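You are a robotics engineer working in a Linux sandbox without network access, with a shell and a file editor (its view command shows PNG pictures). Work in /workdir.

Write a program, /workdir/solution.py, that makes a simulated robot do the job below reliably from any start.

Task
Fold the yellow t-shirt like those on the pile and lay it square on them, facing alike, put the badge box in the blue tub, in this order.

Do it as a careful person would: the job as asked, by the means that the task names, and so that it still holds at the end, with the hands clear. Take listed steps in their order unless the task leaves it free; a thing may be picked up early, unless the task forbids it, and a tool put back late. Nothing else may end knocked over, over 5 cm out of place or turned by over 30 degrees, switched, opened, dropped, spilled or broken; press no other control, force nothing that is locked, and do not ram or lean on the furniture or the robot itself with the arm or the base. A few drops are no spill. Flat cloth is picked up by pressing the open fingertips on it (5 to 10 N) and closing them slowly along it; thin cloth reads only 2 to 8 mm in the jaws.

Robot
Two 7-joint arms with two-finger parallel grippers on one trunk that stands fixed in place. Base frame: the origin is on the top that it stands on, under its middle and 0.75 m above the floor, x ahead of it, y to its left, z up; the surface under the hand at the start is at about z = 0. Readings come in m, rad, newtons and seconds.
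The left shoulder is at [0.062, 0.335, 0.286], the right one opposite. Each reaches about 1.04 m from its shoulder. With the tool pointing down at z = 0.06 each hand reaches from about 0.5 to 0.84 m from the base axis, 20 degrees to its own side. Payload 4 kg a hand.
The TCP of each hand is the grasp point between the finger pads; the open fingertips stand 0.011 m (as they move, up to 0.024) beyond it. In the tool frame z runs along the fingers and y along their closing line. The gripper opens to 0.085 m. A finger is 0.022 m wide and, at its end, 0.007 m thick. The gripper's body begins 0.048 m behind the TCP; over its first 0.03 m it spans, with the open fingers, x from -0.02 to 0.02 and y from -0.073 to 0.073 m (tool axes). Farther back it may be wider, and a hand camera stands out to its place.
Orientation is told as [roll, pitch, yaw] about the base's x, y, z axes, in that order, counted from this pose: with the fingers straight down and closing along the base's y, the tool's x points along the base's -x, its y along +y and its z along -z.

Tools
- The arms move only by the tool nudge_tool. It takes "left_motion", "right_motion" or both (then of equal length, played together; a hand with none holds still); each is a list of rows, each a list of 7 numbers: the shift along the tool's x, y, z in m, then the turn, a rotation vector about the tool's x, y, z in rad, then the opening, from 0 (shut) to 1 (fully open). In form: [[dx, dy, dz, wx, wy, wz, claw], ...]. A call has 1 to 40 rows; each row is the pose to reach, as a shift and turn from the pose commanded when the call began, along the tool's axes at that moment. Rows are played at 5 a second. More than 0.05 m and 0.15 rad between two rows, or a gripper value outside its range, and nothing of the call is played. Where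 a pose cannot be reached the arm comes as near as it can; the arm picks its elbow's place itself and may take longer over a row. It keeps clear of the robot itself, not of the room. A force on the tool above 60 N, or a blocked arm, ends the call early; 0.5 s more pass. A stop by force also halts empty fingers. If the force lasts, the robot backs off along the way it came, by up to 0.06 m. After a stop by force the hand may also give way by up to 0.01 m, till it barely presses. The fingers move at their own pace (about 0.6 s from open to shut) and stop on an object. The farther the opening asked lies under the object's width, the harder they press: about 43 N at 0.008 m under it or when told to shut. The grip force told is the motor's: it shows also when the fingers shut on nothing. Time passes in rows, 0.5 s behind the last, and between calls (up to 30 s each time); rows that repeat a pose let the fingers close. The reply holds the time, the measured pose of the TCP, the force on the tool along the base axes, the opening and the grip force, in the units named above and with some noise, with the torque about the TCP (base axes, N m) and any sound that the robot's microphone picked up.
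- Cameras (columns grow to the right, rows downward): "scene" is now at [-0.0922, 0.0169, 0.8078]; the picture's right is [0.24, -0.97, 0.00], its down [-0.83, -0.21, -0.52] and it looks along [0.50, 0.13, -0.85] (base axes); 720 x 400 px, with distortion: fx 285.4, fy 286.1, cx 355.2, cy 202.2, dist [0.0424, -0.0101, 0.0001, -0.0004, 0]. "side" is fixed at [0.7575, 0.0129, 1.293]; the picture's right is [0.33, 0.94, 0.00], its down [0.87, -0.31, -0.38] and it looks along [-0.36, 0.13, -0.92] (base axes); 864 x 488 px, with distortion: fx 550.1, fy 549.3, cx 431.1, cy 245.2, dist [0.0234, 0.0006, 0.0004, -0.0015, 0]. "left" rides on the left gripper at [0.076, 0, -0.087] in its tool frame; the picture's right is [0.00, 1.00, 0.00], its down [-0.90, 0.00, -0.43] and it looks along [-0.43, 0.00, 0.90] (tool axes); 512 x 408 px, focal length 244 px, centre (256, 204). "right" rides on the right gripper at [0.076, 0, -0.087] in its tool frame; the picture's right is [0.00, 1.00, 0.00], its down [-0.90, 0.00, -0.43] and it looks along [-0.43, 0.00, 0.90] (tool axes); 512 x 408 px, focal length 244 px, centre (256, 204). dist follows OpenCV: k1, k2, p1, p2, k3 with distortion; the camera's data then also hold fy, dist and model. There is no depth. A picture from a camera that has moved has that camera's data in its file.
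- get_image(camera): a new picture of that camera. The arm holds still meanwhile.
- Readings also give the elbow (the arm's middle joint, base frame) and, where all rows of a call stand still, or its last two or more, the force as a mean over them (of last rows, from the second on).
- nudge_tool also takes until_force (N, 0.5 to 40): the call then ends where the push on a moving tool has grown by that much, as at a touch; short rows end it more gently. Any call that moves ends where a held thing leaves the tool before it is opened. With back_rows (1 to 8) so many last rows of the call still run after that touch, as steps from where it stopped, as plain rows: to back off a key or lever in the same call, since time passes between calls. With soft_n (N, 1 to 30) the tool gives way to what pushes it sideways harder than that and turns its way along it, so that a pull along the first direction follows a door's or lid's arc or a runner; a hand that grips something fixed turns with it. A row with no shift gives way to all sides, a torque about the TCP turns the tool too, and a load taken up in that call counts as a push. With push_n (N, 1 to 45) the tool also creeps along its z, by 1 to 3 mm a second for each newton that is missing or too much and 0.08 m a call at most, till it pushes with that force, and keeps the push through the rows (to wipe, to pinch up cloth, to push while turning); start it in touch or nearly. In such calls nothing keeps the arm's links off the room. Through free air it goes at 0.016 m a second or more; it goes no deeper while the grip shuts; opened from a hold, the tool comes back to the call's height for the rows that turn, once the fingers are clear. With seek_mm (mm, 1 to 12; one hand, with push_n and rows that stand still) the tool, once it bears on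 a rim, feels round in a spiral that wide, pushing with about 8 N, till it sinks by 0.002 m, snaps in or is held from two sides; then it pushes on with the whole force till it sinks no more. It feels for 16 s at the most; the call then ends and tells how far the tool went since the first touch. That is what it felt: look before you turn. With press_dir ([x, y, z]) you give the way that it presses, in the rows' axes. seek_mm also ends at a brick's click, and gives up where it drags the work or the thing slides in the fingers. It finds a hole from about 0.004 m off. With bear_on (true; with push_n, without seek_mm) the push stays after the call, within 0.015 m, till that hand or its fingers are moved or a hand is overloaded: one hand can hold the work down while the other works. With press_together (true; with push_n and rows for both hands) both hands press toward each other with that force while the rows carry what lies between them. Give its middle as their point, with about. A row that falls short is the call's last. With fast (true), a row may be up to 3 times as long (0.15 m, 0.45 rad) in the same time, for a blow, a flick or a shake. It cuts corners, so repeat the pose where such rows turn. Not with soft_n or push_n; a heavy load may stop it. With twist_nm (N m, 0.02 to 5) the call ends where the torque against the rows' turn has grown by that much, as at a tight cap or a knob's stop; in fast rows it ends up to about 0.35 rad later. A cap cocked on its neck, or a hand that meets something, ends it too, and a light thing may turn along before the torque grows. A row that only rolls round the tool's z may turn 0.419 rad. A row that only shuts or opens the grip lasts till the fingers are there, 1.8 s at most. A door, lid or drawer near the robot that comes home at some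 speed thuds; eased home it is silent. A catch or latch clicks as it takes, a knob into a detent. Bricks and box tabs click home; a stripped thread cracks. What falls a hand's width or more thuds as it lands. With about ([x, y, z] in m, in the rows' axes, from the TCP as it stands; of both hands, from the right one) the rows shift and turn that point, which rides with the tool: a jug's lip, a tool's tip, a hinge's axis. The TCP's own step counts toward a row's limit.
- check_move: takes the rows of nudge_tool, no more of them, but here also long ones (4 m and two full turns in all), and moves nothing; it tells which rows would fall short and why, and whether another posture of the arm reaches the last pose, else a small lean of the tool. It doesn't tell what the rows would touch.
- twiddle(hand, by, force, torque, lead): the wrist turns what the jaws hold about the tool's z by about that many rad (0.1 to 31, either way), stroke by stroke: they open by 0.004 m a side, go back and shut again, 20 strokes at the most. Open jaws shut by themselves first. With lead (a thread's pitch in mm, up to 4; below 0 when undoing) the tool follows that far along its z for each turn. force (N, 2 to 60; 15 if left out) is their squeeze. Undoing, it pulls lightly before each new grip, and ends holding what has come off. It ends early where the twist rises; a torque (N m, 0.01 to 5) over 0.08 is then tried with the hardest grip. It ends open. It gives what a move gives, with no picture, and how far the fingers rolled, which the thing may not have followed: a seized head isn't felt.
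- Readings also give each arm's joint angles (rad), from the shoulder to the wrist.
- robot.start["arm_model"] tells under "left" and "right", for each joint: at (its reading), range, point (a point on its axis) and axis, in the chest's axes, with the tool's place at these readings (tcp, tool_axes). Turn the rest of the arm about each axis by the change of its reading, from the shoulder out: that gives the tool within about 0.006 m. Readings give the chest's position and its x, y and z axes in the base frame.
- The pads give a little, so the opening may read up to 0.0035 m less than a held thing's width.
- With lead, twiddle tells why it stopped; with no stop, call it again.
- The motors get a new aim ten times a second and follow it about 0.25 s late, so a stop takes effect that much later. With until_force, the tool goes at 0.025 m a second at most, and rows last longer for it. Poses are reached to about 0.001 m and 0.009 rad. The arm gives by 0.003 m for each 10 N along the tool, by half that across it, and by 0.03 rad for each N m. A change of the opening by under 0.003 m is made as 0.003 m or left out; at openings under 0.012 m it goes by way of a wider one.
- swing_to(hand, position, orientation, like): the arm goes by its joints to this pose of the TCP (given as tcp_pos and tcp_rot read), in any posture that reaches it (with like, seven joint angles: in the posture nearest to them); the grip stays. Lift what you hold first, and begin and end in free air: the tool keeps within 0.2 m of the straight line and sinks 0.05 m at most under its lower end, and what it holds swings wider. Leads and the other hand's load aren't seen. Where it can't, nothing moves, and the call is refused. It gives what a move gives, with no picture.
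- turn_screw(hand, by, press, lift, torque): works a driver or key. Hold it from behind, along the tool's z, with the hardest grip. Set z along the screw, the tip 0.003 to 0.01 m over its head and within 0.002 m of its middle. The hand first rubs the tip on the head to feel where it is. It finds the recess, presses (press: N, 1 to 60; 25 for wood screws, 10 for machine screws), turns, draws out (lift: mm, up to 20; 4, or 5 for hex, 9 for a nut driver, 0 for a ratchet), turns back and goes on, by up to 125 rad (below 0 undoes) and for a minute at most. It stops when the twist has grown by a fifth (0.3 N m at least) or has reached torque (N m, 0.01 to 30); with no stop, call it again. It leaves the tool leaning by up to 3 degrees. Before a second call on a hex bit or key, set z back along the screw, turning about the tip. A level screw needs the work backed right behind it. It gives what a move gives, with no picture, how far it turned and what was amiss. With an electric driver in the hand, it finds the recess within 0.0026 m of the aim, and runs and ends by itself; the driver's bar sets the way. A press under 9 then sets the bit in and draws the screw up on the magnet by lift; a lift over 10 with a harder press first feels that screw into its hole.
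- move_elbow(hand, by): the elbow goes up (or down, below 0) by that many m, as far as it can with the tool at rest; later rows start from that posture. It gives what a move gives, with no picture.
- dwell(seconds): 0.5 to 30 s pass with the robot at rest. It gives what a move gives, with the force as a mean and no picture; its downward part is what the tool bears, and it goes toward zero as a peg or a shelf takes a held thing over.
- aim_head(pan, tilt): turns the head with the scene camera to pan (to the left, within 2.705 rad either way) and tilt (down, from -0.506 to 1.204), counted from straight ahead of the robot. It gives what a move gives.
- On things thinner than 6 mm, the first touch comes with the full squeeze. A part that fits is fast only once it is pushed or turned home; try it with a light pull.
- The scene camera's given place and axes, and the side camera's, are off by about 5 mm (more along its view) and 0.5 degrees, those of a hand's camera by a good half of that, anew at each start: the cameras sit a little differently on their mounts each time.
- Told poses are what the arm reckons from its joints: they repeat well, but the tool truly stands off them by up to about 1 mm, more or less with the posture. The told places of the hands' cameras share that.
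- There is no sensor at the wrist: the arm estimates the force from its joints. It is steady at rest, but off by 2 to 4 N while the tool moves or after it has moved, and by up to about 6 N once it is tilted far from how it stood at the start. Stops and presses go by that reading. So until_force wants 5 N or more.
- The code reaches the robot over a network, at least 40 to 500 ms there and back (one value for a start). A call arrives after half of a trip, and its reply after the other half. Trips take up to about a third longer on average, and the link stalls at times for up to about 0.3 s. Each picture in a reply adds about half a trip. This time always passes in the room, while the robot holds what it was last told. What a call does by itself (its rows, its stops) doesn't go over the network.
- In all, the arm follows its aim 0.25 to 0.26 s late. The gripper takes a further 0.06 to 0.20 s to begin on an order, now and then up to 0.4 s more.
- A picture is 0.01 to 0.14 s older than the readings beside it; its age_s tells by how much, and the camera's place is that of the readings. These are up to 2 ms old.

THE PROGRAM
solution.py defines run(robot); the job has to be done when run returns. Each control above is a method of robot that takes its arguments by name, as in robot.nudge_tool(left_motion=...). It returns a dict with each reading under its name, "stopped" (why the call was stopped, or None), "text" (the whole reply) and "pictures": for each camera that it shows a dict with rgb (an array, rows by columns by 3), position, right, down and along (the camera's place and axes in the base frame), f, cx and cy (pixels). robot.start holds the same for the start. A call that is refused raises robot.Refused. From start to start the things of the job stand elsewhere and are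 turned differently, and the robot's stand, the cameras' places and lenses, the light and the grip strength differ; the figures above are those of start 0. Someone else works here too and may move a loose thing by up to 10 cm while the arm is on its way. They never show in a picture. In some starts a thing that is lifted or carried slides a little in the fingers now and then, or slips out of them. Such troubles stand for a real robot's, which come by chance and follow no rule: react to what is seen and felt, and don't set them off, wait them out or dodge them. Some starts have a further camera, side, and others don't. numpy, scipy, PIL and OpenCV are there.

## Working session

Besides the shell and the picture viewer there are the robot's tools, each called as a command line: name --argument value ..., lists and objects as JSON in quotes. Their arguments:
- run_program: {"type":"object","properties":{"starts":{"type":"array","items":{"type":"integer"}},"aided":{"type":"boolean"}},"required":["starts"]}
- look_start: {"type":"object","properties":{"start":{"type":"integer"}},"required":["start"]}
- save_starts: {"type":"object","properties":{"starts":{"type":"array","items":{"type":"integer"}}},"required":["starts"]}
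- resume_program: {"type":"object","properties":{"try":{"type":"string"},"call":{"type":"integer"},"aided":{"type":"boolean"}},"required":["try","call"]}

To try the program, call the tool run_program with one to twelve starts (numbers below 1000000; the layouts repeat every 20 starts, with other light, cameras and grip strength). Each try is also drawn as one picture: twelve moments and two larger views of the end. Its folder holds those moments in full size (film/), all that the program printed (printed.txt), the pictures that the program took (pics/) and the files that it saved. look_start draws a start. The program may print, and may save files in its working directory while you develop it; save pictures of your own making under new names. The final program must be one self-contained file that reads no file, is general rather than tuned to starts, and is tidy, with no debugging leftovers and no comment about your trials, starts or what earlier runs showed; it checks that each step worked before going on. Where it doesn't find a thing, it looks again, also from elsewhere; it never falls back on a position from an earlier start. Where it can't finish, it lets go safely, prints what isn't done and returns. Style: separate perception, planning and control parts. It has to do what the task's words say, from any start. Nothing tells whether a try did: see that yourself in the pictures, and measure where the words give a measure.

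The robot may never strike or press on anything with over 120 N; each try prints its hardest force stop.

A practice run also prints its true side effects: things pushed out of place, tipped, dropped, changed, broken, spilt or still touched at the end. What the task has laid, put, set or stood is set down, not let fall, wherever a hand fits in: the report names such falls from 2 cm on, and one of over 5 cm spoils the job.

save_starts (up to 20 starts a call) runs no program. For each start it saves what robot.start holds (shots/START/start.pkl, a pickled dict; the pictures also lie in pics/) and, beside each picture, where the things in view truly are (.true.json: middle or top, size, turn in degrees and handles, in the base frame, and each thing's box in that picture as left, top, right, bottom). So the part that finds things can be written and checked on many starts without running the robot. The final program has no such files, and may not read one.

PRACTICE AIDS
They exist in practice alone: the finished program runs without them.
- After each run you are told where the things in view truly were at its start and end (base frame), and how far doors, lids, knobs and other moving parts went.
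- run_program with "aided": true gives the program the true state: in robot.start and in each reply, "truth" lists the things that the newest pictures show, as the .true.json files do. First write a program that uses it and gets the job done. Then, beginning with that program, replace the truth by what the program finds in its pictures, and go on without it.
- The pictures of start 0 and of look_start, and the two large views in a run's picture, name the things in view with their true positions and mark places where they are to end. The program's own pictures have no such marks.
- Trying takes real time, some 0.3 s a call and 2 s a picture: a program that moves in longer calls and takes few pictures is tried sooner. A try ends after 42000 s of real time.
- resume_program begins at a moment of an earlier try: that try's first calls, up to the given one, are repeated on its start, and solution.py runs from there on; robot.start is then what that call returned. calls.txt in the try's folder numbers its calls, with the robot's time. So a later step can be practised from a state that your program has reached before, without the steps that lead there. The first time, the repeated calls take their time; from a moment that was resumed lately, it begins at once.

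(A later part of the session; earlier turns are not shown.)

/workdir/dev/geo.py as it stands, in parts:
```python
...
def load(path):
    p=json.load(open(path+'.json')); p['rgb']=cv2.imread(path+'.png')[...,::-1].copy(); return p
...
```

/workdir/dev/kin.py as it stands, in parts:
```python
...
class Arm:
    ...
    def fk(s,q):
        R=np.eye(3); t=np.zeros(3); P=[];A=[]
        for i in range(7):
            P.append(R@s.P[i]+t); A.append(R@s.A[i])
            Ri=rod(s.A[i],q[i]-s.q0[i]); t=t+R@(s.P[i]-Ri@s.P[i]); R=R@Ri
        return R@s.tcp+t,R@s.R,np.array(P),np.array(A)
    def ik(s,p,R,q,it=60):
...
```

View /workdir/dev/v.png

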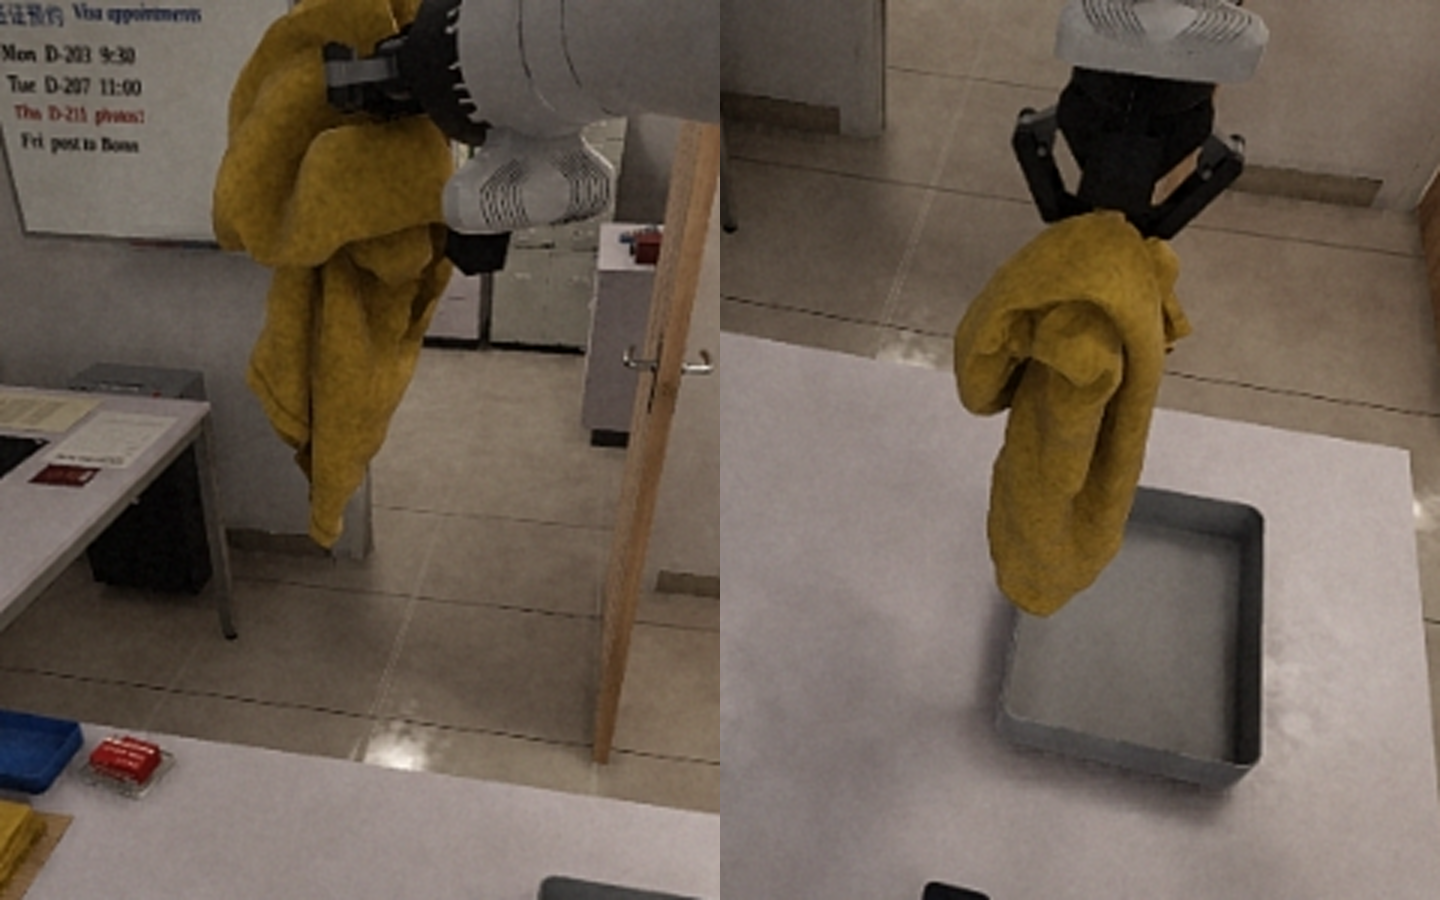

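```bash
cd /workdir; cat > dev/base.py <<'E'
import numpy as np, time, os, sys, cv2, json
from scipy.spatial.transform import Rotation as Rot
np.set_printoptions(precision=3,suppress=True,linewidth=200)
R0=np.diag([-1.,1,-1])
H=('left','right'); OTHER={'left':'right','right':'left'}; SIDE={'left':1,'right':-1}
SH={'left':np.array([.06,.33,.286]),'right':np.array([.06,-.33,.286])}
def rpy(v): return Rot.from_euler('xyz',v).as_matrix()@R0
def tool(az,el,roll=0.):
    a,e=np.radians([az,el])
    z=np.array([np.cos(e)*np.cos(a),np.cos(e)*np.sin(a),-np.sin(e)])
    x=np.array([np.sin(e)*np.cos(a),np.sin(e)*np.sin(a),np.cos(e)])
    return np.stack([x,np.cross(z,x),z],1)@Rot.from_rotvec([0,0,np.radians(roll)]).as_matrix()
def azim(h,p): return np.degrees(np.arctan2(p[1]-SH[h][1],p[0]-SH[h][0]))
def steep(h,p,lim=0.70):
    d=np.hypot(*(np.array(p[:2])-SH[h][:2]))
    for el in np.arange(90,-35,-1.):
        e=np.radians(el)
        if np.hypot(d-.31*np.cos(e),p[2]+.31*np.sin(e)-.286)<lim: return el
    return el
def pose(h,p,roll=0,el=None,az=None,g=0):
    return np.array([*p,azim(h,p) if az is None else az,steep(h,p) if el is None else el,roll,g],float)
def project(p,X):
    X=np.asarray(X,float)-np.asarray(p['position'])
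    z=np.maximum(X@np.asarray(p['along']),1e-3); x=X@np.asarray(p['right'])/z; y=X@np.asarray(p['down'])/z
    if 'dist' in p:
        k1,k2,p1,p2,k3=p['dist']; r=np.minimum(x*x+y*y,4); s=1+r*(k1+r*(k2+r*k3))
        x,y=x*s+2*p1*x*y+p2*(r+2*x*x),y*s+p1*(r+2*y*y)+2*p2*x*y
    return np.stack([p['f']*x+p['cx'],p.get('fy',p['f'])*y+p['cy']],-1)
def yellow(rgb):
    r,g,b=cv2.GaussianBlur(rgb.astype(np.float32),(0,0),0.8).transpose(2,0,1)
    return (b<0.55*r)&(g-b>0.55*(r-b))&(g<r*1.0)&(r>25)
def plane_mask(p,X):
    uv=project(p,X).astype(np.float32)
    return cv2.remap(yellow(p['rgb']).astype(np.uint8),uv[...,0],uv[...,1],cv2.INTER_NEAREST)
def biggest(m):
    m=cv2.morphologyEx(m,cv2.MORPH_OPEN,np.ones((3,3),np.uint8))
    n,l,st,_=cv2.connectedComponentsWithStats(m)
    return l==1+np.argmax(st[1:,4]) if n>1 else m>0
class Out(Exception): pass
class Bot:
    def __init__(s,robot,deadline):
        s.r=robot; s.last=robot.start; s.dead=deadline; s.c={}; s.cmd={}; s.t0=time.time(); s.truth=None; s.n=0
        for h in H: s.sync(h)
        s.note(s.last)
    def sync(s,h): s.cmd[h]=(np.array(s.last[h+'_tcp_pos']),rpy(s.last[h+'_tcp_rot']))
    def note(s,r):
        for t in r.get('truth',[]) or []:
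            if t['name']=='yellow t-shirt': s.truth=t
    def call(s,name,**kw):
        if time.time()>s.dead: raise Out()
        t=time.time(); t0=s.last.get('t',0); r=getattr(s.r,name)(**kw); s.n+=1
        if 'left_tcp_pos' in r: s.last=r
        s.note(r)
        print(f"[{s.n}] {name} {kw.get('camera','')} t={r.get('t')} dt={r.get('t',t0)-t0:.1f} real={time.time()-t:.0f} clock={time.strftime('%H:%M:%S')} stop={r.get('stopped')}",flush=True)
        return r
    def show(s,h):
        r=s.last; print('    ',h,r[h+'_tcp_pos'],'err',np.array(r[h+'_tcp_pos'])-s.cmd[h][0],'F',r[h+'_force'],'w',r[h+'_width'],'q',np.round(r[h+'_joint angles'],2),flush=True)
    def swing(s,h,P):
        R=tool(*P[3:6]); e=Rot.from_matrix(R@R0).as_euler('xyz')
        s.call('swing_to',hand=h,position=list(map(float,P[:3])),orientation=list(map(float,e)),like=[float(-SIDE[h]*np.radians(P[3])),.3,0,1.5,0,1.3,float(SIDE[h]*np.radians(P[5]))])
        s.c[h]=P.copy(); s.c[h][6]=min(1,s.last[h+'_width']/.085); s.sync(h); s.show(h)
    def play(s,*segs,step=0.08,turn=0.25,**kw):
        """each seg: dict hand->pose, optional n / step"""
        hands=[h for h in H if any(h in g for g in segs)]; cur={h:s.c[h].copy() for h in hands}; tr={h:[] for h in hands}
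        for g in segs:
            n=g.get('n',1); st=g.get('step',step)
            for h in hands:
                if h in g:
                    a,b=cur[h],g[h]; Rs=[tool(*(a+(b-a)*k/8)[3:6]) for k in range(9)]
                    ang=8*max(Rot.from_matrix(Rs[k].T@Rs[k+1]).magnitude() for k in range(8))
                    n=max(n,int(np.ceil(np.linalg.norm((b-a)[:3])/st)),int(np.ceil(ang/turn)))
            for h in hands:
                b=g.get(h,cur[h]); tr[h]+=[cur[h]+(b-cur[h])*k/n for k in range(1,n+1)]; cur[h]=b.copy()
        N=len(tr[hands[0]])
        for i in range(0,N,40):
            a={}; fast=False
            for h in hands:
                p,R=s.cmd[h]; rows=[]; pp,RR=p,R
                for P in tr[h][i:i+40]:
                    Q=tool(*P[3:6])
                    fast|=np.linalg.norm(P[:3]-pp)>0.0495 or Rot.from_matrix(RR.T@Q).magnitude()>0.148; pp,RR=P[:3],Q
                    rows.append([*map(float,R.T@(P[:3]-p)),*map(float,Rot.from_matrix(R.T@Q).as_rotvec()),float(np.clip(P[6],0,1))])
                a[h+'_motion']=rows
            if fast: a['fast']=True
            r=s.call('nudge_tool',**a,**kw); print('     rows',len(rows),'fast',fast)
            for h in hands:
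                P=tr[h][i:i+40][-1]; s.c[h]=P.copy(); s.cmd[h]=(P[:3].copy(),tool(*P[3:6])); s.show(h)
                if r['stopped'] or kw or np.linalg.norm(np.array(r[h+'_tcp_pos'])-P[:3])>0.012:
                    s.sync(h); s.c[h][:3]=s.cmd[h][0]
            if r['stopped'] or kw: print('     TEXT',[l for l in r['text'].split('\n') if not l.startswith(('left_','right_','chest','head','t:'))])
            if r['stopped']: break
        return r
    def at(s,h,dz=0,g=None,z=None):
        P=s.c[h].copy(); P[2]+=dz
        if z is not None: P[2]=z
        if g is not None: P[6]=g
        return P
    def pic(s,cam):
        r=s.call('get_image',camera=cam); t=s.truth
        print('     truth',t['own_corners'],'neck',t['neck'],'open',t['lies_open'],flush=True)
        return r['pictures'][cam]
E
cat > dev/e2.py <<'E'
LANE=int(os.getcwd().split('start')[-1].split('_')[0])
def hang_low(B,h):
    p=B.pic('scene'); P=B.c[h][:3]; v=P[:2]-p['position'][:2]; v/=np.linalg.norm(v); w=np.array([-v[1],v[0],0])
    a,z=np.meshgrid(np.arange(-.2,.2,.004),np.arange(P[2],-.05,-.004))
    X=np.array([P[0],P[1],0])+a[...,None]*w+z[...,None]*np.array([0,0,1.])
    m=biggest(plane_mask(p,X)); low=z[m].min() if m.any() else 0.3
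    print('  hang length',P[2]-low); return P[2]-low
def find_tip(B,h,u,box=(.12,.74,-.3,.55)):
    p=B.pic(h); x,y=np.meshgrid(np.arange(box[0],box[1],.002),np.arange(box[2],box[3],.002))
    m=biggest(plane_mask(p,np.stack([x,y,x*0+.006],-1))); Q=np.stack([x[m],y[m]],1)
    d=Q@u; tip=Q[d>d.max()-.004].mean(0); near=Q[np.linalg.norm(Q-tip,axis=1)<.06].mean(0)
    v=(tip-near)/np.linalg.norm(tip-near); print('  tip',tip,v); return tip,v
def pinch(B,h,tip,v,extra={}):
    along=LANE%2; c=tip-v*(0.025 if not along else 0.018)
    az=azim(h,c); xdir=np.degrees(np.arctan2(v[1],v[0]))+90*along
    roll=(az-xdir+90)%180-90; el=steep(h,(*c,.03),.725)
    if el<90: roll=0
    g=0.7
    B.play({h:pose(h,(*c,.09),roll,el,g=g),**extra},{h:pose(h,(*c,.024),roll,el,g=g),'step':.035})
    if LANE%4<2:
        B.play({h:B.at(h),'n':2},{h:B.at(h,g=0),'n':5},push_n=7)
    else:
        B.play({h:B.at(h,z=.0165)},{h:B.at(h,z=.0215,g=0.25),'n':2},{h:B.at(h,z=.022,g=0)})
def which(B,h):
    d=np.linalg.norm(np.array(B.truth['own_corners'])-B.c[h][:3],axis=1); print('  ',h,'dist to corners',d); return d.argmin()
def regrasp(B,h,top):
    o=OTHER[h]; s=SIDE[o]
    look=pose(o,(.40,.25+s*.2,.36),0,90,g=.7)
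    park=pose(o,(.36,.55 if s>0 else -.35,.36),0,90,g=1)
    B.play({o:B.at(o,g=.8),h:B.at(h,.02),'n':2},{o:B.at(o,.12,g=1),h:B.at(h,.12)},{h:pose(h,(.47,.16,top)),o:park},{'n':1,h:pose(h,(.47,.16,top))})
    L=hang_low(B,h); B.pic('side'); which(B,h)
    T=np.array([.45,.36 if s>0 else .13]); run=min(.3,L-.12)
    B.play({h:pose(h,(*T,L+.02))},{h:pose(h,(T[0],T[1]-s*(run+.05),L-run)),o:pose(o,(T[0]-.03,T[1]+s*.05,.28),0,90,g=.7),'step':.06})
    tip,v=find_tip(B,o,np.array([0,s])); B.pic('side')
    pinch(B,o,tip,v); return L
def run(robot):
    B=Bot(robot,DEADLINE); print('LANE',LANE,time.ctime())
    try: job(B)
    except Out: print('out of time')
def job(B):
    c=np.array(B.truth['centre']); top=B.truth['top_z']
    B.swing('right',pose('right',(c[0],c[1],.3),0,90)); B.swing('left',pose('left',(.45,.3,.35),0,90))
    if LANE<2:
        for g in ((1,.7,.35,0) if LANE==0 else (.85,.5,.15)):
            B.play({'left':pose('left',(.45,.3,.035),0,90,g=g)},{'left':pose('left',(.45,.3,.035),0,90,g=g)})
            B.play({'left':B.at('left',z=.0)},step=.003,until_force=8); print(B.call('dwell',seconds=.5)['text'])
    B.play({'left':pose('left',(.40,.62,.45),0,90,g=1)}); B.pic('left'); B.pic('right')
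    z,g=[(.085,.7),(.07,.6),(.10,.8)][LANE%3]
    B.play({'right':pose('right',(c[0],c[1],z),0,90,g=g)},{'right':pose('right',(c[0],c[1],z),0,90,g=0)},step=.07)
    B.play({'right':B.at('right',z=.45)},{'right':pose('right',(.47,.16,.78))},{'right':pose('right',(.47,.16,.78))})
    L=hang_low(B,'right'); B.pic('side')
    T=np.array([.45,.38]); run=min(.25,L-.15)
    B.play({'right':pose('right',(*T,L+.02))},{'right':pose('right',(T[0],T[1]-run-.05,L-run)),'left':pose('left',(T[0]-.03,T[1]+.05,.28),0,90,g=.7),'step':.06})
    tip,v=find_tip(B,'left',np.array([0,1.])); B.pic('side')
    pinch(B,'left',tip,v)
    # hand over: left lifts while right lets go
    B.play({'left':B.at('left',.1)},{'right':B.at('right',g=.9),'left':B.at('left',.2),'n':2},{'right':pose('right',(.38,-.3,.36),0,90,g=1),'left':pose('left',(.47,.2,1.02))},{'left':pose('left',(.47,.2,1.02))})
    L=hang_low(B,'left'); B.pic('side'); which(B,'left')
    T=np.array([.45,.13])
    B.play({'left':pose('left',(*T,L+.02))},{'left':pose('left',(T[0],T[1]+.35,L-.3)),'right':pose('right',(T[0]-.05,T[1]-.05,.28),0,90,g=.7),'step':.06})
    tip,v=find_tip(B,'right',np.array([0,-1.])); B.pic('side')
    pinch(B,'right',tip,v)
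    span=L-.07
    yl=.15+span/2; yr=.15-span/2
    PL=pose('left',(.5,yl,.72),0); PR=pose('right',(.5,yr,.72),0)
    B.play({'right':B.at('right',.15),'left':pose('left',(.5,yl-.12,.72))},{'right':pose('right',(.5,yr+.1,.72))},{'left':PL,'right':PR,'step':.05},{'left':PL})
    B.call('aim_head',pan=.25,tilt=.6); B.pic('scene'); B.pic('side'); a=which(B,'left'); b=which(B,'right')
    K=np.array(B.truth['own_corners']); D=K[K[:,2].argmin()]; depth=.72-D[2]; print('lobe',D,depth)
    dy=np.clip(.25-D[1],-.3,.3)
    B.play({h:pose(h,(.58,B.c[h][1]+dy,depth+.02)) for h in H},{**{h:pose(h,(.33,B.c[h][1]+dy,depth-.22)) for h in H},'step':.05})
    B.pic('side'); B.call('aim_head',pan=.3,tilt=.95); B.pic('scene')
    K=np.array(B.truth['own_corners']); D=K[np.where(K[:,2]<.04,K[:,0],-1).argmax()]
    h=min(H,key=lambda h:abs(B.c[h][1]-D[1])); o=OTHER[h]; s=SIDE[h]; print('free',h,'D',D)
    B.play({h:pose(h,(.36,.25+s*.1,.15),el=90 if h=='right' else 100),o:pose(o,(.36,.25-s*.3,.45))},{h:B.at(h)*0+pose(h,(.36,.25+s*.1,.15),el=90 if h=='right' else 100,g=.9)},{h:pose(h,(D[0]-.03,D[1]+s*.03,.32),0,g=.7)})
    tip,v=find_tip(B,h,np.array([1.,0])); B.pic('side')
    pinch(B,h,tip,v)
    span=.66
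    PL=pose('left',(.55,.2+span/2,.85),0); PR=pose('right',(.55,.2-span/2,.85),0)
    B.play({h:B.at(h,.15)},{'left':PL,'right':PR},{'left':PL})
    B.call('aim_head',pan=.3,tilt=.55); B.pic('scene'); B.pic('side'); which(B,'left'); which(B,'right')
    B.play({'left':pose('left',(.55,.2+.38,.85)),'right':pose('right',(.55,.2-.38,.85)),'step':.02}); B.pic('scene'); B.pic('side')
E
cat > dev/mk.sh <<'E'
#!/bin/bash
# mk.sh minutes files...
m=$1; shift; cd /workdir/dev
{ cat base.py; echo "DEADLINE=$(( $(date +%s) + m*60 ))"; cat "$@"; } > ../solution.py; python3 -m py_compile ../solution.py && echo ok $(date)
E
chmod +x dev/mk.sh
cat > dev/mock.py <<'E'
"""kinematic stand-in for the robot: checks row limits and reach"""
import sys,pickle,numpy as np,os,json,glob,importlib.util
from kin import Arm
from scipy.spatial.transform import Rotation as Rot
R0=np.diag([-1.,1,-1])
class Mock:
    class Refused(Exception): pass
    def __init__(s,n):
        s.start=pickle.load(open(f'/workdir/shots/{n}/start.pkl','rb')); s.start['truth']=json.load(open(f'/workdir/shots/{n}/pics/000_side.true.json'))['things']
        s.a={h:Arm(s.start,h) for h in('left','right')}; s.q={h:s.a[h].q0.copy() for h in s.a}; s.t=0
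        s.cmd={h:s.a[h].fk(s.q[h])[:2] for h in s.a}
    def reply(s):
        r=dict(s.start); r['t']=round(s.t,1)
        for h in s.a:
            p,R,_,_=s.a[h].fk(s.q[h]); r[h+'_tcp_pos']=list(map(float,p.round(4))); r[h+'_tcp_rot']=list(Rot.from_matrix(R@R0).as_euler('xyz')); r[h+'_joint angles']=list(s.q[h])
        return r
    def nudge_tool(s,fast=False,**kw):
        for h in s.a:
            rows=kw.get(h+'_motion')
            if not rows: continue
            assert len(rows)<=40; p,R=s.cmd[h]; pr=np.zeros(7)
            for i,r in enumerate(np.array(rows)):
                assert np.linalg.norm(r[:3]-pr[:3])<=(.15 if fast else .05),(h,i); assert (Rot.from_rotvec(pr[3:6]).inv()*Rot.from_rotvec(r[3:6])).magnitude()<=(.45 if fast else .15),(h,i); pr=r
                P,Q=p+R@r[:3],R@Rot.from_rotvec(r[3:6]).as_matrix()
                s.q[h],e,a=s.a[h].ik(P,Q,s.q[h])
                if e>.003 or a>.02: print('!!!! SHORT',h,i,P,round(e,3),round(a,3),s.q[h].round(2))
            s.cmd[h]=(P,Q); n=len(rows)
        s.t+=n*.2+1; return s.reply()
    def swing_to(s,hand,position,orientation,like):
        R=Rot.from_euler('xyz',orientation).as_matrix()@R0
        s.q[hand],e,a=s.a[hand].ik(np.array(position),R,np.array(like),200); s.cmd[hand]=(np.array(position),R); return s.reply()
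    def get_image(s,camera): s.t+=.3; return s.reply()
    def aim_head(s,**k): s.t+=1.5; return s.reply()
    def dwell(s,seconds): s.t+=seconds; return s.reply()
E
dev/mk.sh 80 e2.py; mkdir -p /tmp/x_start2; cd /tmp/x_start2; python3 - <<'E' | grep -E '!!!!|Err|^\[|err|Trace' | cut -c1-200 | grep -v get_image
import sys; sys.path[:0]=['/workdir','/workdir/dev']
import solution as S,mock,numpy as np
Ls=iter([.5,.9]); S.hang_low=lambda B,h:next(Ls)
tips=iter([(.45,.38),(.45,.13),(.58,.25)]); S.find_tip=lambda B,h,u:(np.array(next(tips)),u)
m=mock.Mock(2); m.start['truth'][0]['own_corners']=[[.5,.56,.7],[.5,.2,.4],[.57,.28,.03+.14],[.5,-.26,.7]]
S.run(m)
E
```

```text
ok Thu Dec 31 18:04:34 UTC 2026
[1] swing_to  t=0 dt=0.0 real=0 clock=18:04:35 stop=None
     right [0.404, -0.115, 0.3] err [0. 0. 0.] F [0.0, 0.0, 0.0] w 0.0851 q [ 0.55  0.25 -0.    1.6   0.    1.3   0.  ]
[2] swing_to  t=0 dt=0.0 real=0 clock=18:04:35 stop=None
     left [0.45, 0.3, 0.35] err [0. 0. 0.] F [0.0, 0.0, 0.0] w 0.0851 q [ 0.07  0.19 -0.    1.51  0.    1.44  0.  ]
[3] nudge_tool  t=2.0 dt=2.0 real=0 clock=18:04:35 stop=None
     left [0.4, 0.62, 0.45] err [0. 0. 0.] F [0.0, 0.0, 0.0] w 0.0851 q [-0.52  0.35  0.33  0.99 -0.11  1.83  0.09]
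[6] nudge_tool  t=4.4 dt=1.8 real=0 clock=18:04:35 stop=None
     right [0.404, -0.115, 0.1] err [0. 0. 0.] F [0.0, 0.0, 0.0] w 0.0851 q [ 0.55  0.51 -0.    1.94  0.    0.69  0.  ]
[7] nudge_tool  t=7.8 dt=3.4 real=0 clock=18:04:35 stop=None
     right [0.47, 0.16, 0.78] err [0. 0. 0.] F [0.0, 0.0, 0.0] w 0.0851 q [ 0.82  0.26 -0.1   0.64  0.05  1.05 -0.02]
[9] nudge_tool  t=11.5 dt=3.4 real=0 clock=18:04:35 stop=None
     left [0.42, 0.43, 0.28] err [-0.  0.  0.] F [0.0, 0.0, 0.0] w 0.0851 q [-0.29  0.19 -0.01  1.74  0.    1.21  0.  ]
     right [0.45, 0.08, 0.25] err [ 0. -0.  0.] F [0.0, 0.0, 0.0] w 0.0851 q [ 0.79  0.66 -0.03  1.1   0.02  1.38 -0.01]
[11] nudge_tool  t=14.4 dt=2.6 real=0 clock=18:04:35 stop=None
     left [0.45, 0.355, 0.024] err [0. 0. 0.] F [0.0, 0.0, 0.0] w 0.0851 q [ 0.02  0.66  0.12  2.05 -0.17  0.44 -1.34]
[12] nudge_tool  t=16.2 dt=1.8 real=0 clock=18:04:35 stop=None
     left [0.45, 0.355, 0.022] err [0. 0. 0.] F [0.0, 0.0, 0.0] w 0.0851 q [ 0.01  0.66  0.11  2.05 -0.16  0.44 -1.35]
[13] nudge_tool  t=20.4 dt=4.2 real=0 clock=18:04:35 stop=None
     left [0.47, 0.2, 1.02] err [0. 0. 0.] F [0.0, 0.0, 0.0] w 0.0851 q [ 0.5  -0.1   0.13  0.66  0.08  0.86 -0.03]
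     right [0.38, -0.3, 0.36] err [0. 0. 0.] F [0.0, 0.0, 0.0] w 0.0851 q [ 0.3   0.02  0.22  1.67 -0.    1.45  0.01]
[15] nudge_tool  t=23.7 dt=3.0 real=0 clock=18:04:35 stop=None
     left [0.45, 0.48, 0.5999] err [ 0.  0. -0.] F [0.0, 0.0, 0.0] w 0.0851 q [-0.08  0.22  0.51  0.68 -0.17  1.99  0.1 ]
     right [0.4, 0.08, 0.28] err [ 0. -0.  0.] F [0.0, 0.0, 0.0] w 0.0851 q [ 0.8   0.57 -0.14  1.18  0.08  1.4  -0.05]
[17] nudge_tool  t=26.0 dt=2.0 real=0 clock=18:04:35 stop=None
     right [0.45, 0.155, 0.024] err [0. 0. 0.] F [0.0, 0.0, 0.0] w 0.0851 q [ 0.8   1.04 -0.21  1.12  0.21  1.    0.55]
[18] nudge_tool  t=27.8 dt=1.8 real=0 clock=18:04:35 stop=None
     right [0.45, 0.155, 0.022] err [0. 0. 0.] F [0.0, 0.0, 0.0] w 0.0851 q [ 0.81  1.04 -0.18  1.12  0.19  1.    0.56]
[19] nudge_tool  t=31.8 dt=4.0 real=0 clock=18:04:35 stop=None
     left [0.5, 0.565, 0.72] err [ 0. -0.  0.] F [0.0, 0.0, 0.0] w 0.0851 q [-0.27  0.11  0.31  0.68 -0.08  1.52  0.04]
     right [0.5, -0.265, 0.72] err [0. 0. 0.] F [0.0, 0.0, 0.0] w 0.0851 q [ 0.3   0.05  0.18  0.67 -0.03  1.65  0.01]
[20] aim_head  t=33.3 dt=1.5 real=0 clock=18:04:35 stop=None
[23] nudge_tool  t=36.9 dt=3.0 real=0 clock=18:04:35 stop=None
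     left [0.33, 0.535, 0.33] err [0. 0. 0.] F [0.0, 0.0, 0.0] w 0.0851 q [-0.43  0.07  0.25  1.71 -0.02  1.36  0.03]
     right [0.33, -0.295, 0.33] err [0. 0. 0.] F [0.0, 0.0, 0.0] w 0.0851 q [ 0.22 -0.09  0.09  1.87  0.01  1.36 -0.01]
[25] aim_head  t=38.7 dt=1.5 real=0 clock=18:04:35 stop=None
[27] nudge_tool  t=41.8 dt=2.8 real=0 clock=18:04:35 stop=None
     left [0.47, 0.59, 0.32] err [ 0. -0.  0.] F [0.0, 0.0, 0.0] w 0.0851 q [-0.47  0.42  0.16  1.28 -0.07  1.45  0.06]
     right [0.36, -0.05, 0.45] err [ 0. -0.  0.] F [0.0, 0.0, 0.0] w 0.0851 q [ 0.64  0.25 -0.16  1.11  0.04  1.78 -0.03]
[29] nudge_tool  t=44.7 dt=2.6 real=0 clock=18:04:35 stop=None
     left [0.555, 0.25, 0.024] err [0. 0. 0.] F [0.0, 0.0, 0.0] w 0.0851 q [ 0.13  0.81 -0.05  1.65  0.05  0.68 -0.2 ]
[30] nudge_tool  t=46.5 dt=1.8 real=0 clock=18:04:35 stop=None
     left [0.555, 0.25, 0.022] err [0. 0. 0.] F [0.0, 0.0, 0.0] w 0.0851 q [ 0.13  0.81 -0.04  1.65  0.05  0.68 -0.2 ]
[31] nudge_tool  t=50.1 dt=3.6 real=0 clock=18:04:35 stop=None
     left [0.55, 0.53, 0.85] err [0. 0. 0.] F [0.0, 0.0, 0.0] w 0.0851 q [-0.25  0.05  0.17  0.68 -0.04  1.14  0.02]
     right [0.55, -0.13, 0.85] err [0. 0. 0.] F [0.0, 0.0, 0.0] w 0.0851 q [ 0.42  0.06  0.04  0.67 -0.01  1.14  0.01]
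[32] aim_head  t=51.6 dt=1.5 real=0 clock=18:04:35 stop=None
[35] nudge_tool  t=53.8 dt=1.6 real=0 clock=18:04:35 stop=None
     left [0.55, 0.58, 0.85] err [ 0. -0.  0.] F [0.0, 0.0, 0.0] w 0.0851 q [-0.33  0.09  0.19  0.66 -0.06  1.1   0.02]
     right [0.55, -0.18, 0.85] err [0. 0. 0.] F [0.0, 0.0, 0.0] w 0.0851 q [ 0.36  0.03  0.08  0.68 -0.02  1.18  0.01]
```

```bash
cd /workdir; dev/mk.sh 80 e2.py
```

```text
ok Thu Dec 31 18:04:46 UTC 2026
```

run_program --starts '[0,1,2,3,4,5,6,7,8,9,10,11]' --aided true

```text
start 0: the program ran to its end; ended at 104 s after 48 calls; force stops 0; side effects: fair tee is still touched; picture: runs/004_start0/film.png
truly, at the start (base frame, m): yellow t-shirt middle [0.398, -0.129, 0.05], its own corners (two of the hem, then the upper outer ends) [[0.357, -0.226, 0.006], [0.374, -0.195, 0.006], [0.438, -0.226, 0.035], [0.425, -0.224, 0.008]], the middle of its top edge [0.42, -0.07, 0.083], 13% lying open; badge box middle [0.669, 0.55, 0.019], turned 81.0 degrees; fair tub top [0.657, 0.706, 0.004], turned 88.0 degrees; shirt basket middle [0.404, -0.125, 0.03], turned 90.0 degrees; folded yellow t-shirt middle [0.376, 0.734, 0.035], turned 93.0 degrees; helper tray middle [0.669, 0.55, 0.005], turned 77.0 degrees; folded yellow t-shirt middle [0.372, 0.728, 0.015], turned 90.0 degrees; yellow plug middle [0.147, 0.425, 0.012], turned -91.0 degrees; shirt board middle [0.378, 0.732, 0.003], turned 91.0 degrees
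truly, at the end (base frame, m): yellow t-shirt middle [0.414, 0.458, 0.135], its own corners (two of the hem, then the upper outer ends) [[0.3, 0.554, 0.329], [0.31, 0.58, 0.215], [0.467, 0.282, 0.004], [0.52, 0.415, 0.113]], the middle of its top edge [0.332, 0.248, 0.007], 18% lying open; badge box middle [0.669, 0.55, 0.019], turned 81.0 degrees; fair tub top [0.657, 0.706, 0.004], turned 88.0 degrees; helper tray middle [0.669, 0.55, 0.005], turned 77.0 degrees; blue tub middle [0.657, 0.706, 0.018], turned 88.0 degrees; folded yellow t-shirt middle [0.376, 0.734, 0.035], turned 93.0 degrees; folded yellow t-shirt middle [0.372, 0.728, 0.015], turned 90.0 degrees; shirt board middle [0.378, 0.732, 0.003], turned 91.0 degrees; yellow plug middle [0.147, 0.425, 0.012], turned -91.0 degrees; blue plug middle [0.113, 0.455, 0.011], turned -178.0 degrees; yellow lead middle [0.147, 0.635, 0.007]; grey plug middle [0.079, 0.435, 0.011], turned -178.0 degrees
t True
     left [0.3276, 0.6839, 0.1153] err [-0.002 -0.    -0.003] F [1.0, -1.3, 1.6] w 0.0036 q [-0.95  0.55 -0.03  1.8   0.03  0.78 -0.02]
     right [0.3287, 0.0882, 0.1149] err [-0.001 -0.002 -0.003] F [0.9, 0.0, 0.7] w 0.0041 q [ 0.79  0.68 -0.33  1.59  0.25  0.92 -0.21]
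[40] get_image side t=None dt=0.0 real=24 clock=19:07:39 stop=None
     truth [[0.39, 0.724, 0.047], [0.527, 0.653, 0.052], [0.449, 0.117, 0.001], [0.526, 0.259, 0.001]] neck [0.318, 0.085, 0.083] open 0.34
[41] aim_head  t=89.8 dt=1.9 real=108 clock=19:09:27 stop=None
[42] get_image scene t=None dt=0.0 real=22 clock=19:09:49 stop=None
     truth [[0.39, 0.724, 0.047], [0.527, 0.653, 0.052], [0.449, 0.117, 0.001], [0.526, 0.259, 0.001]] neck [0.319, 0.085, 0.083] open 0.34
free right D [0.526 0.259 0.001]
[43] nudge_tool  t=93.7 dt=3.9 real=206 clock=19:13:15 stop=None
     rows 9 fast True
     left [0.3577, 0.5497, 0.4468] err [-0.002 -0.    -0.003] F [0.2, -0.8, -0.3] w 0.0036 q [-0.74  0.15 -0.12  1.25  0.02  1.75 -0.02]
     right [0.497, 0.2278, 0.3142] err [ 0.001 -0.001 -0.006] F [-1.1, -1.0, 1.1] w 0.0593 q [ 0.81  0.82 -0.3   0.65  0.24  1.38 -0.08]
[44] get_image right t=None dt=0.0 real=17 clock=19:13:32 stop=None
     truth [[0.291, 0.572, 0.336], [0.301, 0.602, 0.22], [0.446, 0.239, 0.004], [0.506, 0.39, 0.001]] neck [0.323, 0.192, 0.006] open 0.21
  tip [0.533 0.449] [0.967 0.254]
[45] get_image side t=None dt=0.0 real=31 clock=19:14:03 stop=None
     truth [[0.291, 0.572, 0.335], [0.301, 0.601, 0.22], [0.446, 0.239, 0.004], [0.506, 0.39, 0.001]] neck [0.323, 0.192, 0.006] open 0.21
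[46] nudge_tool  t=96.7 dt=3.0 real=142 clock=19:16:25 stop=None
     rows 6 fast True
     right [0.5075, 0.442, 0.0228] err [-0.001 -0.001 -0.001] F [0.2, 1.2, 6.8] w 0.0593 q [ 1.    1.44 -0.26  0.35  0.28  0.79 -0.06]
[47] nudge_tool  t=100.0 dt=3.3 real=237 clock=19:20:22 stop=None
     rows 7 fast False
     right [0.5072, 0.4441, 0.0272] err [-0.001  0.001  0.003] F [0.0, 1.4, 9.3] w 0.0048 q [ 1.    1.43 -0.26  0.35  0.28  0.79 -0.07]
     TEXT ["right joints allow a turn about the tool's z of: [3.142, -3.142]"]
[48] nudge_tool  t=104.2 dt=4.2 real=266 clock=19:24:48 stop=None
     rows 15 fast True
     left [0.3576, 0.5498, 0.4469] err [-0.192  0.02  -0.403] F [0.1, -0.6, -0.2] w 0.0036 q [-0.74  0.15 -0.12  1.25  0.02  1.75 -0.02]
     right [0.5047, 0.441, 0.1575] err [-0.045  0.571 -0.693] F [-1.7, -0.3, -0.7] w 0.0043 q [ 1.05  1.38 -0.16  0.03  0.18  1.16 -0.  ]
out of time

start 1: the program ran to its end; ended at 98 s after 45 calls; force stops 0; side effects: fair tee is still touched; picture: runs/004_start1/film.png
truly, at the start (base frame, m): yellow t-shirt middle [0.404, -0.097, 0.05], its own corners (two of the hem, then the upper outer ends) [[0.369, -0.196, 0.006], [0.384, -0.164, 0.006], [0.45, -0.191, 0.035], [0.436, -0.19, 0.008]], the middle of its top edge [0.423, -0.036, 0.083], 12% lying open; badge box middle [0.652, 0.503, 0.019], turned 80.0 degrees; fair tub top [0.647, 0.7, 0.004], turned 90.0 degrees; shirt basket middle [0.41, -0.093, 0.03], turned 94.0 degrees; folded yellow t-shirt middle [0.376, 0.732, 0.035], turned 91.0 degrees; folded yellow t-shirt middle [0.37, 0.728, 0.015], turned 89.0 degrees; shirt board middle [0.377, 0.73, 0.003], turned 90.0 degrees; helper tray middle [0.652, 0.503, 0.005], turned 76.0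 degrees; blue tub middle [0.647, 0.7, 0.018], turned 90.0 degrees
truly, at the end (base frame, m): yellow t-shirt middle [0.41, 0.391, 0.115], its own corners (two of the hem, then the upper outer ends) [[0.362, 0.582, 0.271], [0.325, 0.531, 0.165], [0.592, 0.277, 0.116], [0.389, 0.174, 0.004]], the middle of its top edge [0.381, 0.324, 0.013], 24% lying open; badge box middle [0.652, 0.503, 0.019], turned 80.0 degrees; fair tub top [0.647, 0.7, 0.004], turned 90.0 degrees; helper tray middle [0.652, 0.503, 0.005], turned 76.0 degrees; blue tub middle [0.647, 0.7, 0.018], turned 90.0 degrees; shirt basket middle [0.41, -0.093, 0.03], turned 94.0 degrees
ast True
     left [0.3312, 0.5753, 0.3704] err [ 0.001 -0.001 -0.002] F [0.1, -1.9, -1.0] w 0.003 q [-0.39  0.13  0.4   1.53 -0.04  1.5   0.05]
     right [0.3298, 0.1135, 0.3672] err [-0.    -0.    -0.005] F [0.8, 0.1, -2.0] w 0.0063 q [ 0.95  0.53 -0.16  0.96  0.08  1.66 -0.05]
[37] get_image side t=None dt=0.0 real=12 clock=19:11:17 stop=None
     truth [[0.308, 0.575, 0.189], [0.287, 0.569, 0.087], [0.611, 0.266, 0.003], [0.356, 0.141, 0.341]] neck [0.36, 0.204, 0.105] open 0.3
[38] aim_head  t=84.2 dt=1.8 real=76 clock=19:12:33 stop=None
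[39] get_image scene t=None dt=0.0 real=22 clock=19:12:55 stop=None
     truth [[0.306, 0.578, 0.19], [0.284, 0.572, 0.088], [0.611, 0.266, 0.002], [0.356, 0.141, 0.341]] neck [0.361, 0.204, 0.105] open 0.3
free right D [0.611 0.266 0.002]
[40] nudge_tool  t=88.3 dt=4.1 real=238 clock=19:16:53 stop=None
     rows 8 fast True
     left [0.3615, 0.55, 0.4467] err [ 0.002  0.    -0.003] F [-0.8, -3.1, -0.3] w 0.003 q [-0.34  0.16  0.36  1.25 -0.05  1.76  0.06]
     right [0.5795, 0.2368, 0.3126] err [-0.001  0.001 -0.007] F [1.4, 0.4, 0.3] w 0.0592 q [ 0.8   0.84 -0.1   0.67  0.09  1.15 -0.03]
[41] get_image right t=None dt=0.0 real=15 clock=19:17:08 stop=None
     truth [[0.35, 0.575, 0.268], [0.345, 0.516, 0.165], [0.601, 0.268, 0.003], [0.365, 0.156, 0.004]] neck [0.336, 0.302, 0.015] open 0.27
  tip [0.617 0.289] [ 0.978 -0.206]
[42] get_image side t=None dt=0.0 real=24 clock=19:17:32 stop=None
     truth [[0.35, 0.575, 0.268], [0.338, 0.516, 0.165], [0.601, 0.268, 0.003], [0.365, 0.156, 0.004]] neck [0.336, 0.302, 0.015] open 0.27
[43] nudge_tool  t=91.0 dt=2.7 real=108 clock=19:19:20 stop=None
     rows 5 fast True
     right [0.5977, 0.2928, 0.021] err [-0.002 -0.    -0.003] F [0.2, -0.2, 6.6] w 0.0599 q [ 0.84  1.39 -0.09  0.35  0.08  1.08 -0.01]
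[44] nudge_tool  t=94.8 dt=3.8 real=192 clock=19:22:33 stop=None
     rows 7 fast False
     right [0.5967, 0.2941, 0.0265] err [-0.003  0.001  0.003] F [-1.3, 0.5, 7.9] w 0.0041 q [ 0.84  1.36 -0.09  0.38  0.09  1.06 -0.02]
     TEXT ["right joints allow a turn about the tool's z of: [3.142, -3.142]"]
[45] nudge_tool  t=98.4 dt=3.6 real=173 clock=19:25:25 stop=None
     rows 13 fast True
     left [0.3616, 0.55, 0.4469] err [-0.188  0.02  -0.403] F [-0.7, -3.1, -0.1] w 0.003 q [-0.34  0.16  0.36  1.25 -0.05  1.76  0.06]
     right [0.5958, 0.2911, 0.1379] err [ 0.046  0.421 -0.712] F [-0.2, -0.7, -1.2] w 0.0037 q [ 0.86  1.36 -0.03  0.03  0.04  1.42  0.  ]
out of time

start 2: the program ran to its end; ended at 89 s after 37 calls; force stops 0; side effects: shirt basket tipped; shirt basket was pushed out of place; shirt basket is still touched; fair tee is still touched; picture: runs/004_start2/film.png
truly, at the start (base frame, m): yellow t-shirt middle [0.404, -0.115, 0.05], its own corners (two of the hem, then the upper outer ends) [[0.373, -0.215, 0.006], [0.387, -0.183, 0.006], [0.453, -0.207, 0.035], [0.44, -0.207, 0.008]], the middle of its top edge [0.421, -0.054, 0.083], 12% lying open; badge box middle [0.677, 0.514, 0.019], turned -174.0 degrees; fair tub top [0.647, 0.695, 0.004], turned 93.0 degrees; shirt basket middle [0.41, -0.111, 0.03], turned 96.0 degrees; helper tray middle [0.677, 0.514, 0.005], turned -178.0 degrees; folded yellow t-shirt middle [0.376, 0.732, 0.035], turned 91.0 degrees; folded yellow t-shirt middle [0.37, 0.728, 0.015], turned 89.0 degrees; yellow plug middle [0.147, 0.425, 0.012], turned -91.0 degrees; shirt board middle [0.377, 0.73, 0.003], turned 90.0 degrees
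truly, at the end (base frame, m): yellow t-shirt middle [0.565, -0.123, 0.546], its own corners (two of the hem, then the upper outer ends) [[0.624, -0.229, 0.421], [0.577, -0.122, 0.186], [0.516, -0.131, 0.273], [0.573, -0.123, 0.842]], the middle of its top edge [0.593, -0.066, 0.591], 8% lying open; badge box middle [0.677, 0.514, 0.019], turned -174.0 degrees; fair tub top [0.647, 0.695, 0.004], turned 93.0 degrees; shirt basket middle [0.577, 0.415, 0.757], turned 112.0 degrees
one
     rows 12 fast True
     left [0.3318, 0.5066, 0.1461] err [ 0.002  0.001 -0.001] F [1.5, -1.6, -0.5] w 0.0032 q [-0.95  0.32 -0.46  2.12  0.2   0.75 -0.21]
     right [0.331, -0.0403, 0.146] err [ 0.001 -0.    -0.001] F [0.8, -0.3, -0.5] w 0.0071 q [ 0.61  0.43 -0.28  1.91  0.16  0.83 -0.16]
[28] get_image side t=None dt=0.0 real=29 clock=19:03:07 stop=None
     truth [[0.597, 0.25, 0.005], [0.305, 0.498, 0.122], [0.329, 0.505, 0.124], [0.333, -0.042, 0.12]] neck [0.425, 0.2, 0.006] open 0.33
[29] aim_head  t=71.3 dt=2.0 real=138 clock=19:05:25 stop=None
[30] get_image scene t=None dt=0.0 real=26 clock=19:05:51 stop=None
     truth [[0.597, 0.25, 0.005], [0.305, 0.498, 0.122], [0.329, 0.505, 0.124], [0.333, -0.042, 0.12]] neck [0.425, 0.2, 0.006] open 0.33
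free left D [0.597 0.25  0.005]
[31] nudge_tool  t=76.5 dt=5.2 real=295 clock=19:10:46 stop=None
     rows 9 fast True
     left [0.5665, 0.2795, 0.3203] err [-0.    -0.001  0.   ] F [0.5, 2.1, 0.4] w 0.0591 q [-0.26  0.56 -0.67  1.16  0.34  1.52 -0.24]
     right [0.3596, -0.0495, 0.4505] err [-0.     0.     0.001] F [0.1, -0.2, -0.6] w 0.0071 q [ 0.6   0.26 -0.22  1.11  0.06  1.78 -0.05]
[32] get_image left t=None dt=0.0 real=17 clock=19:11:03 stop=None
     truth [[0.506, 0.033, 0.011], [0.342, 0.27, 0.003], [0.411, 0.236, 0.003], [0.362, -0.051, 0.424]] neck [0.361, -0.016, 0.163] open 0.18
  tip [0.519 0.02 ] [0.928 0.372]
[33] get_image side t=None dt=0.0 real=29 clock=19:11:33 stop=None
     truth [[0.506, 0.033, 0.011], [0.342, 0.27, 0.003], [0.411, 0.236, 0.003], [0.362, -0.051, 0.424]] neck [0.361, -0.016, 0.163] open 0.18
[34] nudge_tool  t=79.7 dt=3.2 real=173 clock=19:14:26 stop=None
     rows 7 fast True
     left [0.4941, 0.01, 0.0252] err [-0.001 -0.001  0.001] F [1.7, 2.0, -0.5] w 0.0591 q [ 0.4   0.91 -0.4   1.49  0.43  0.82 -1.33]
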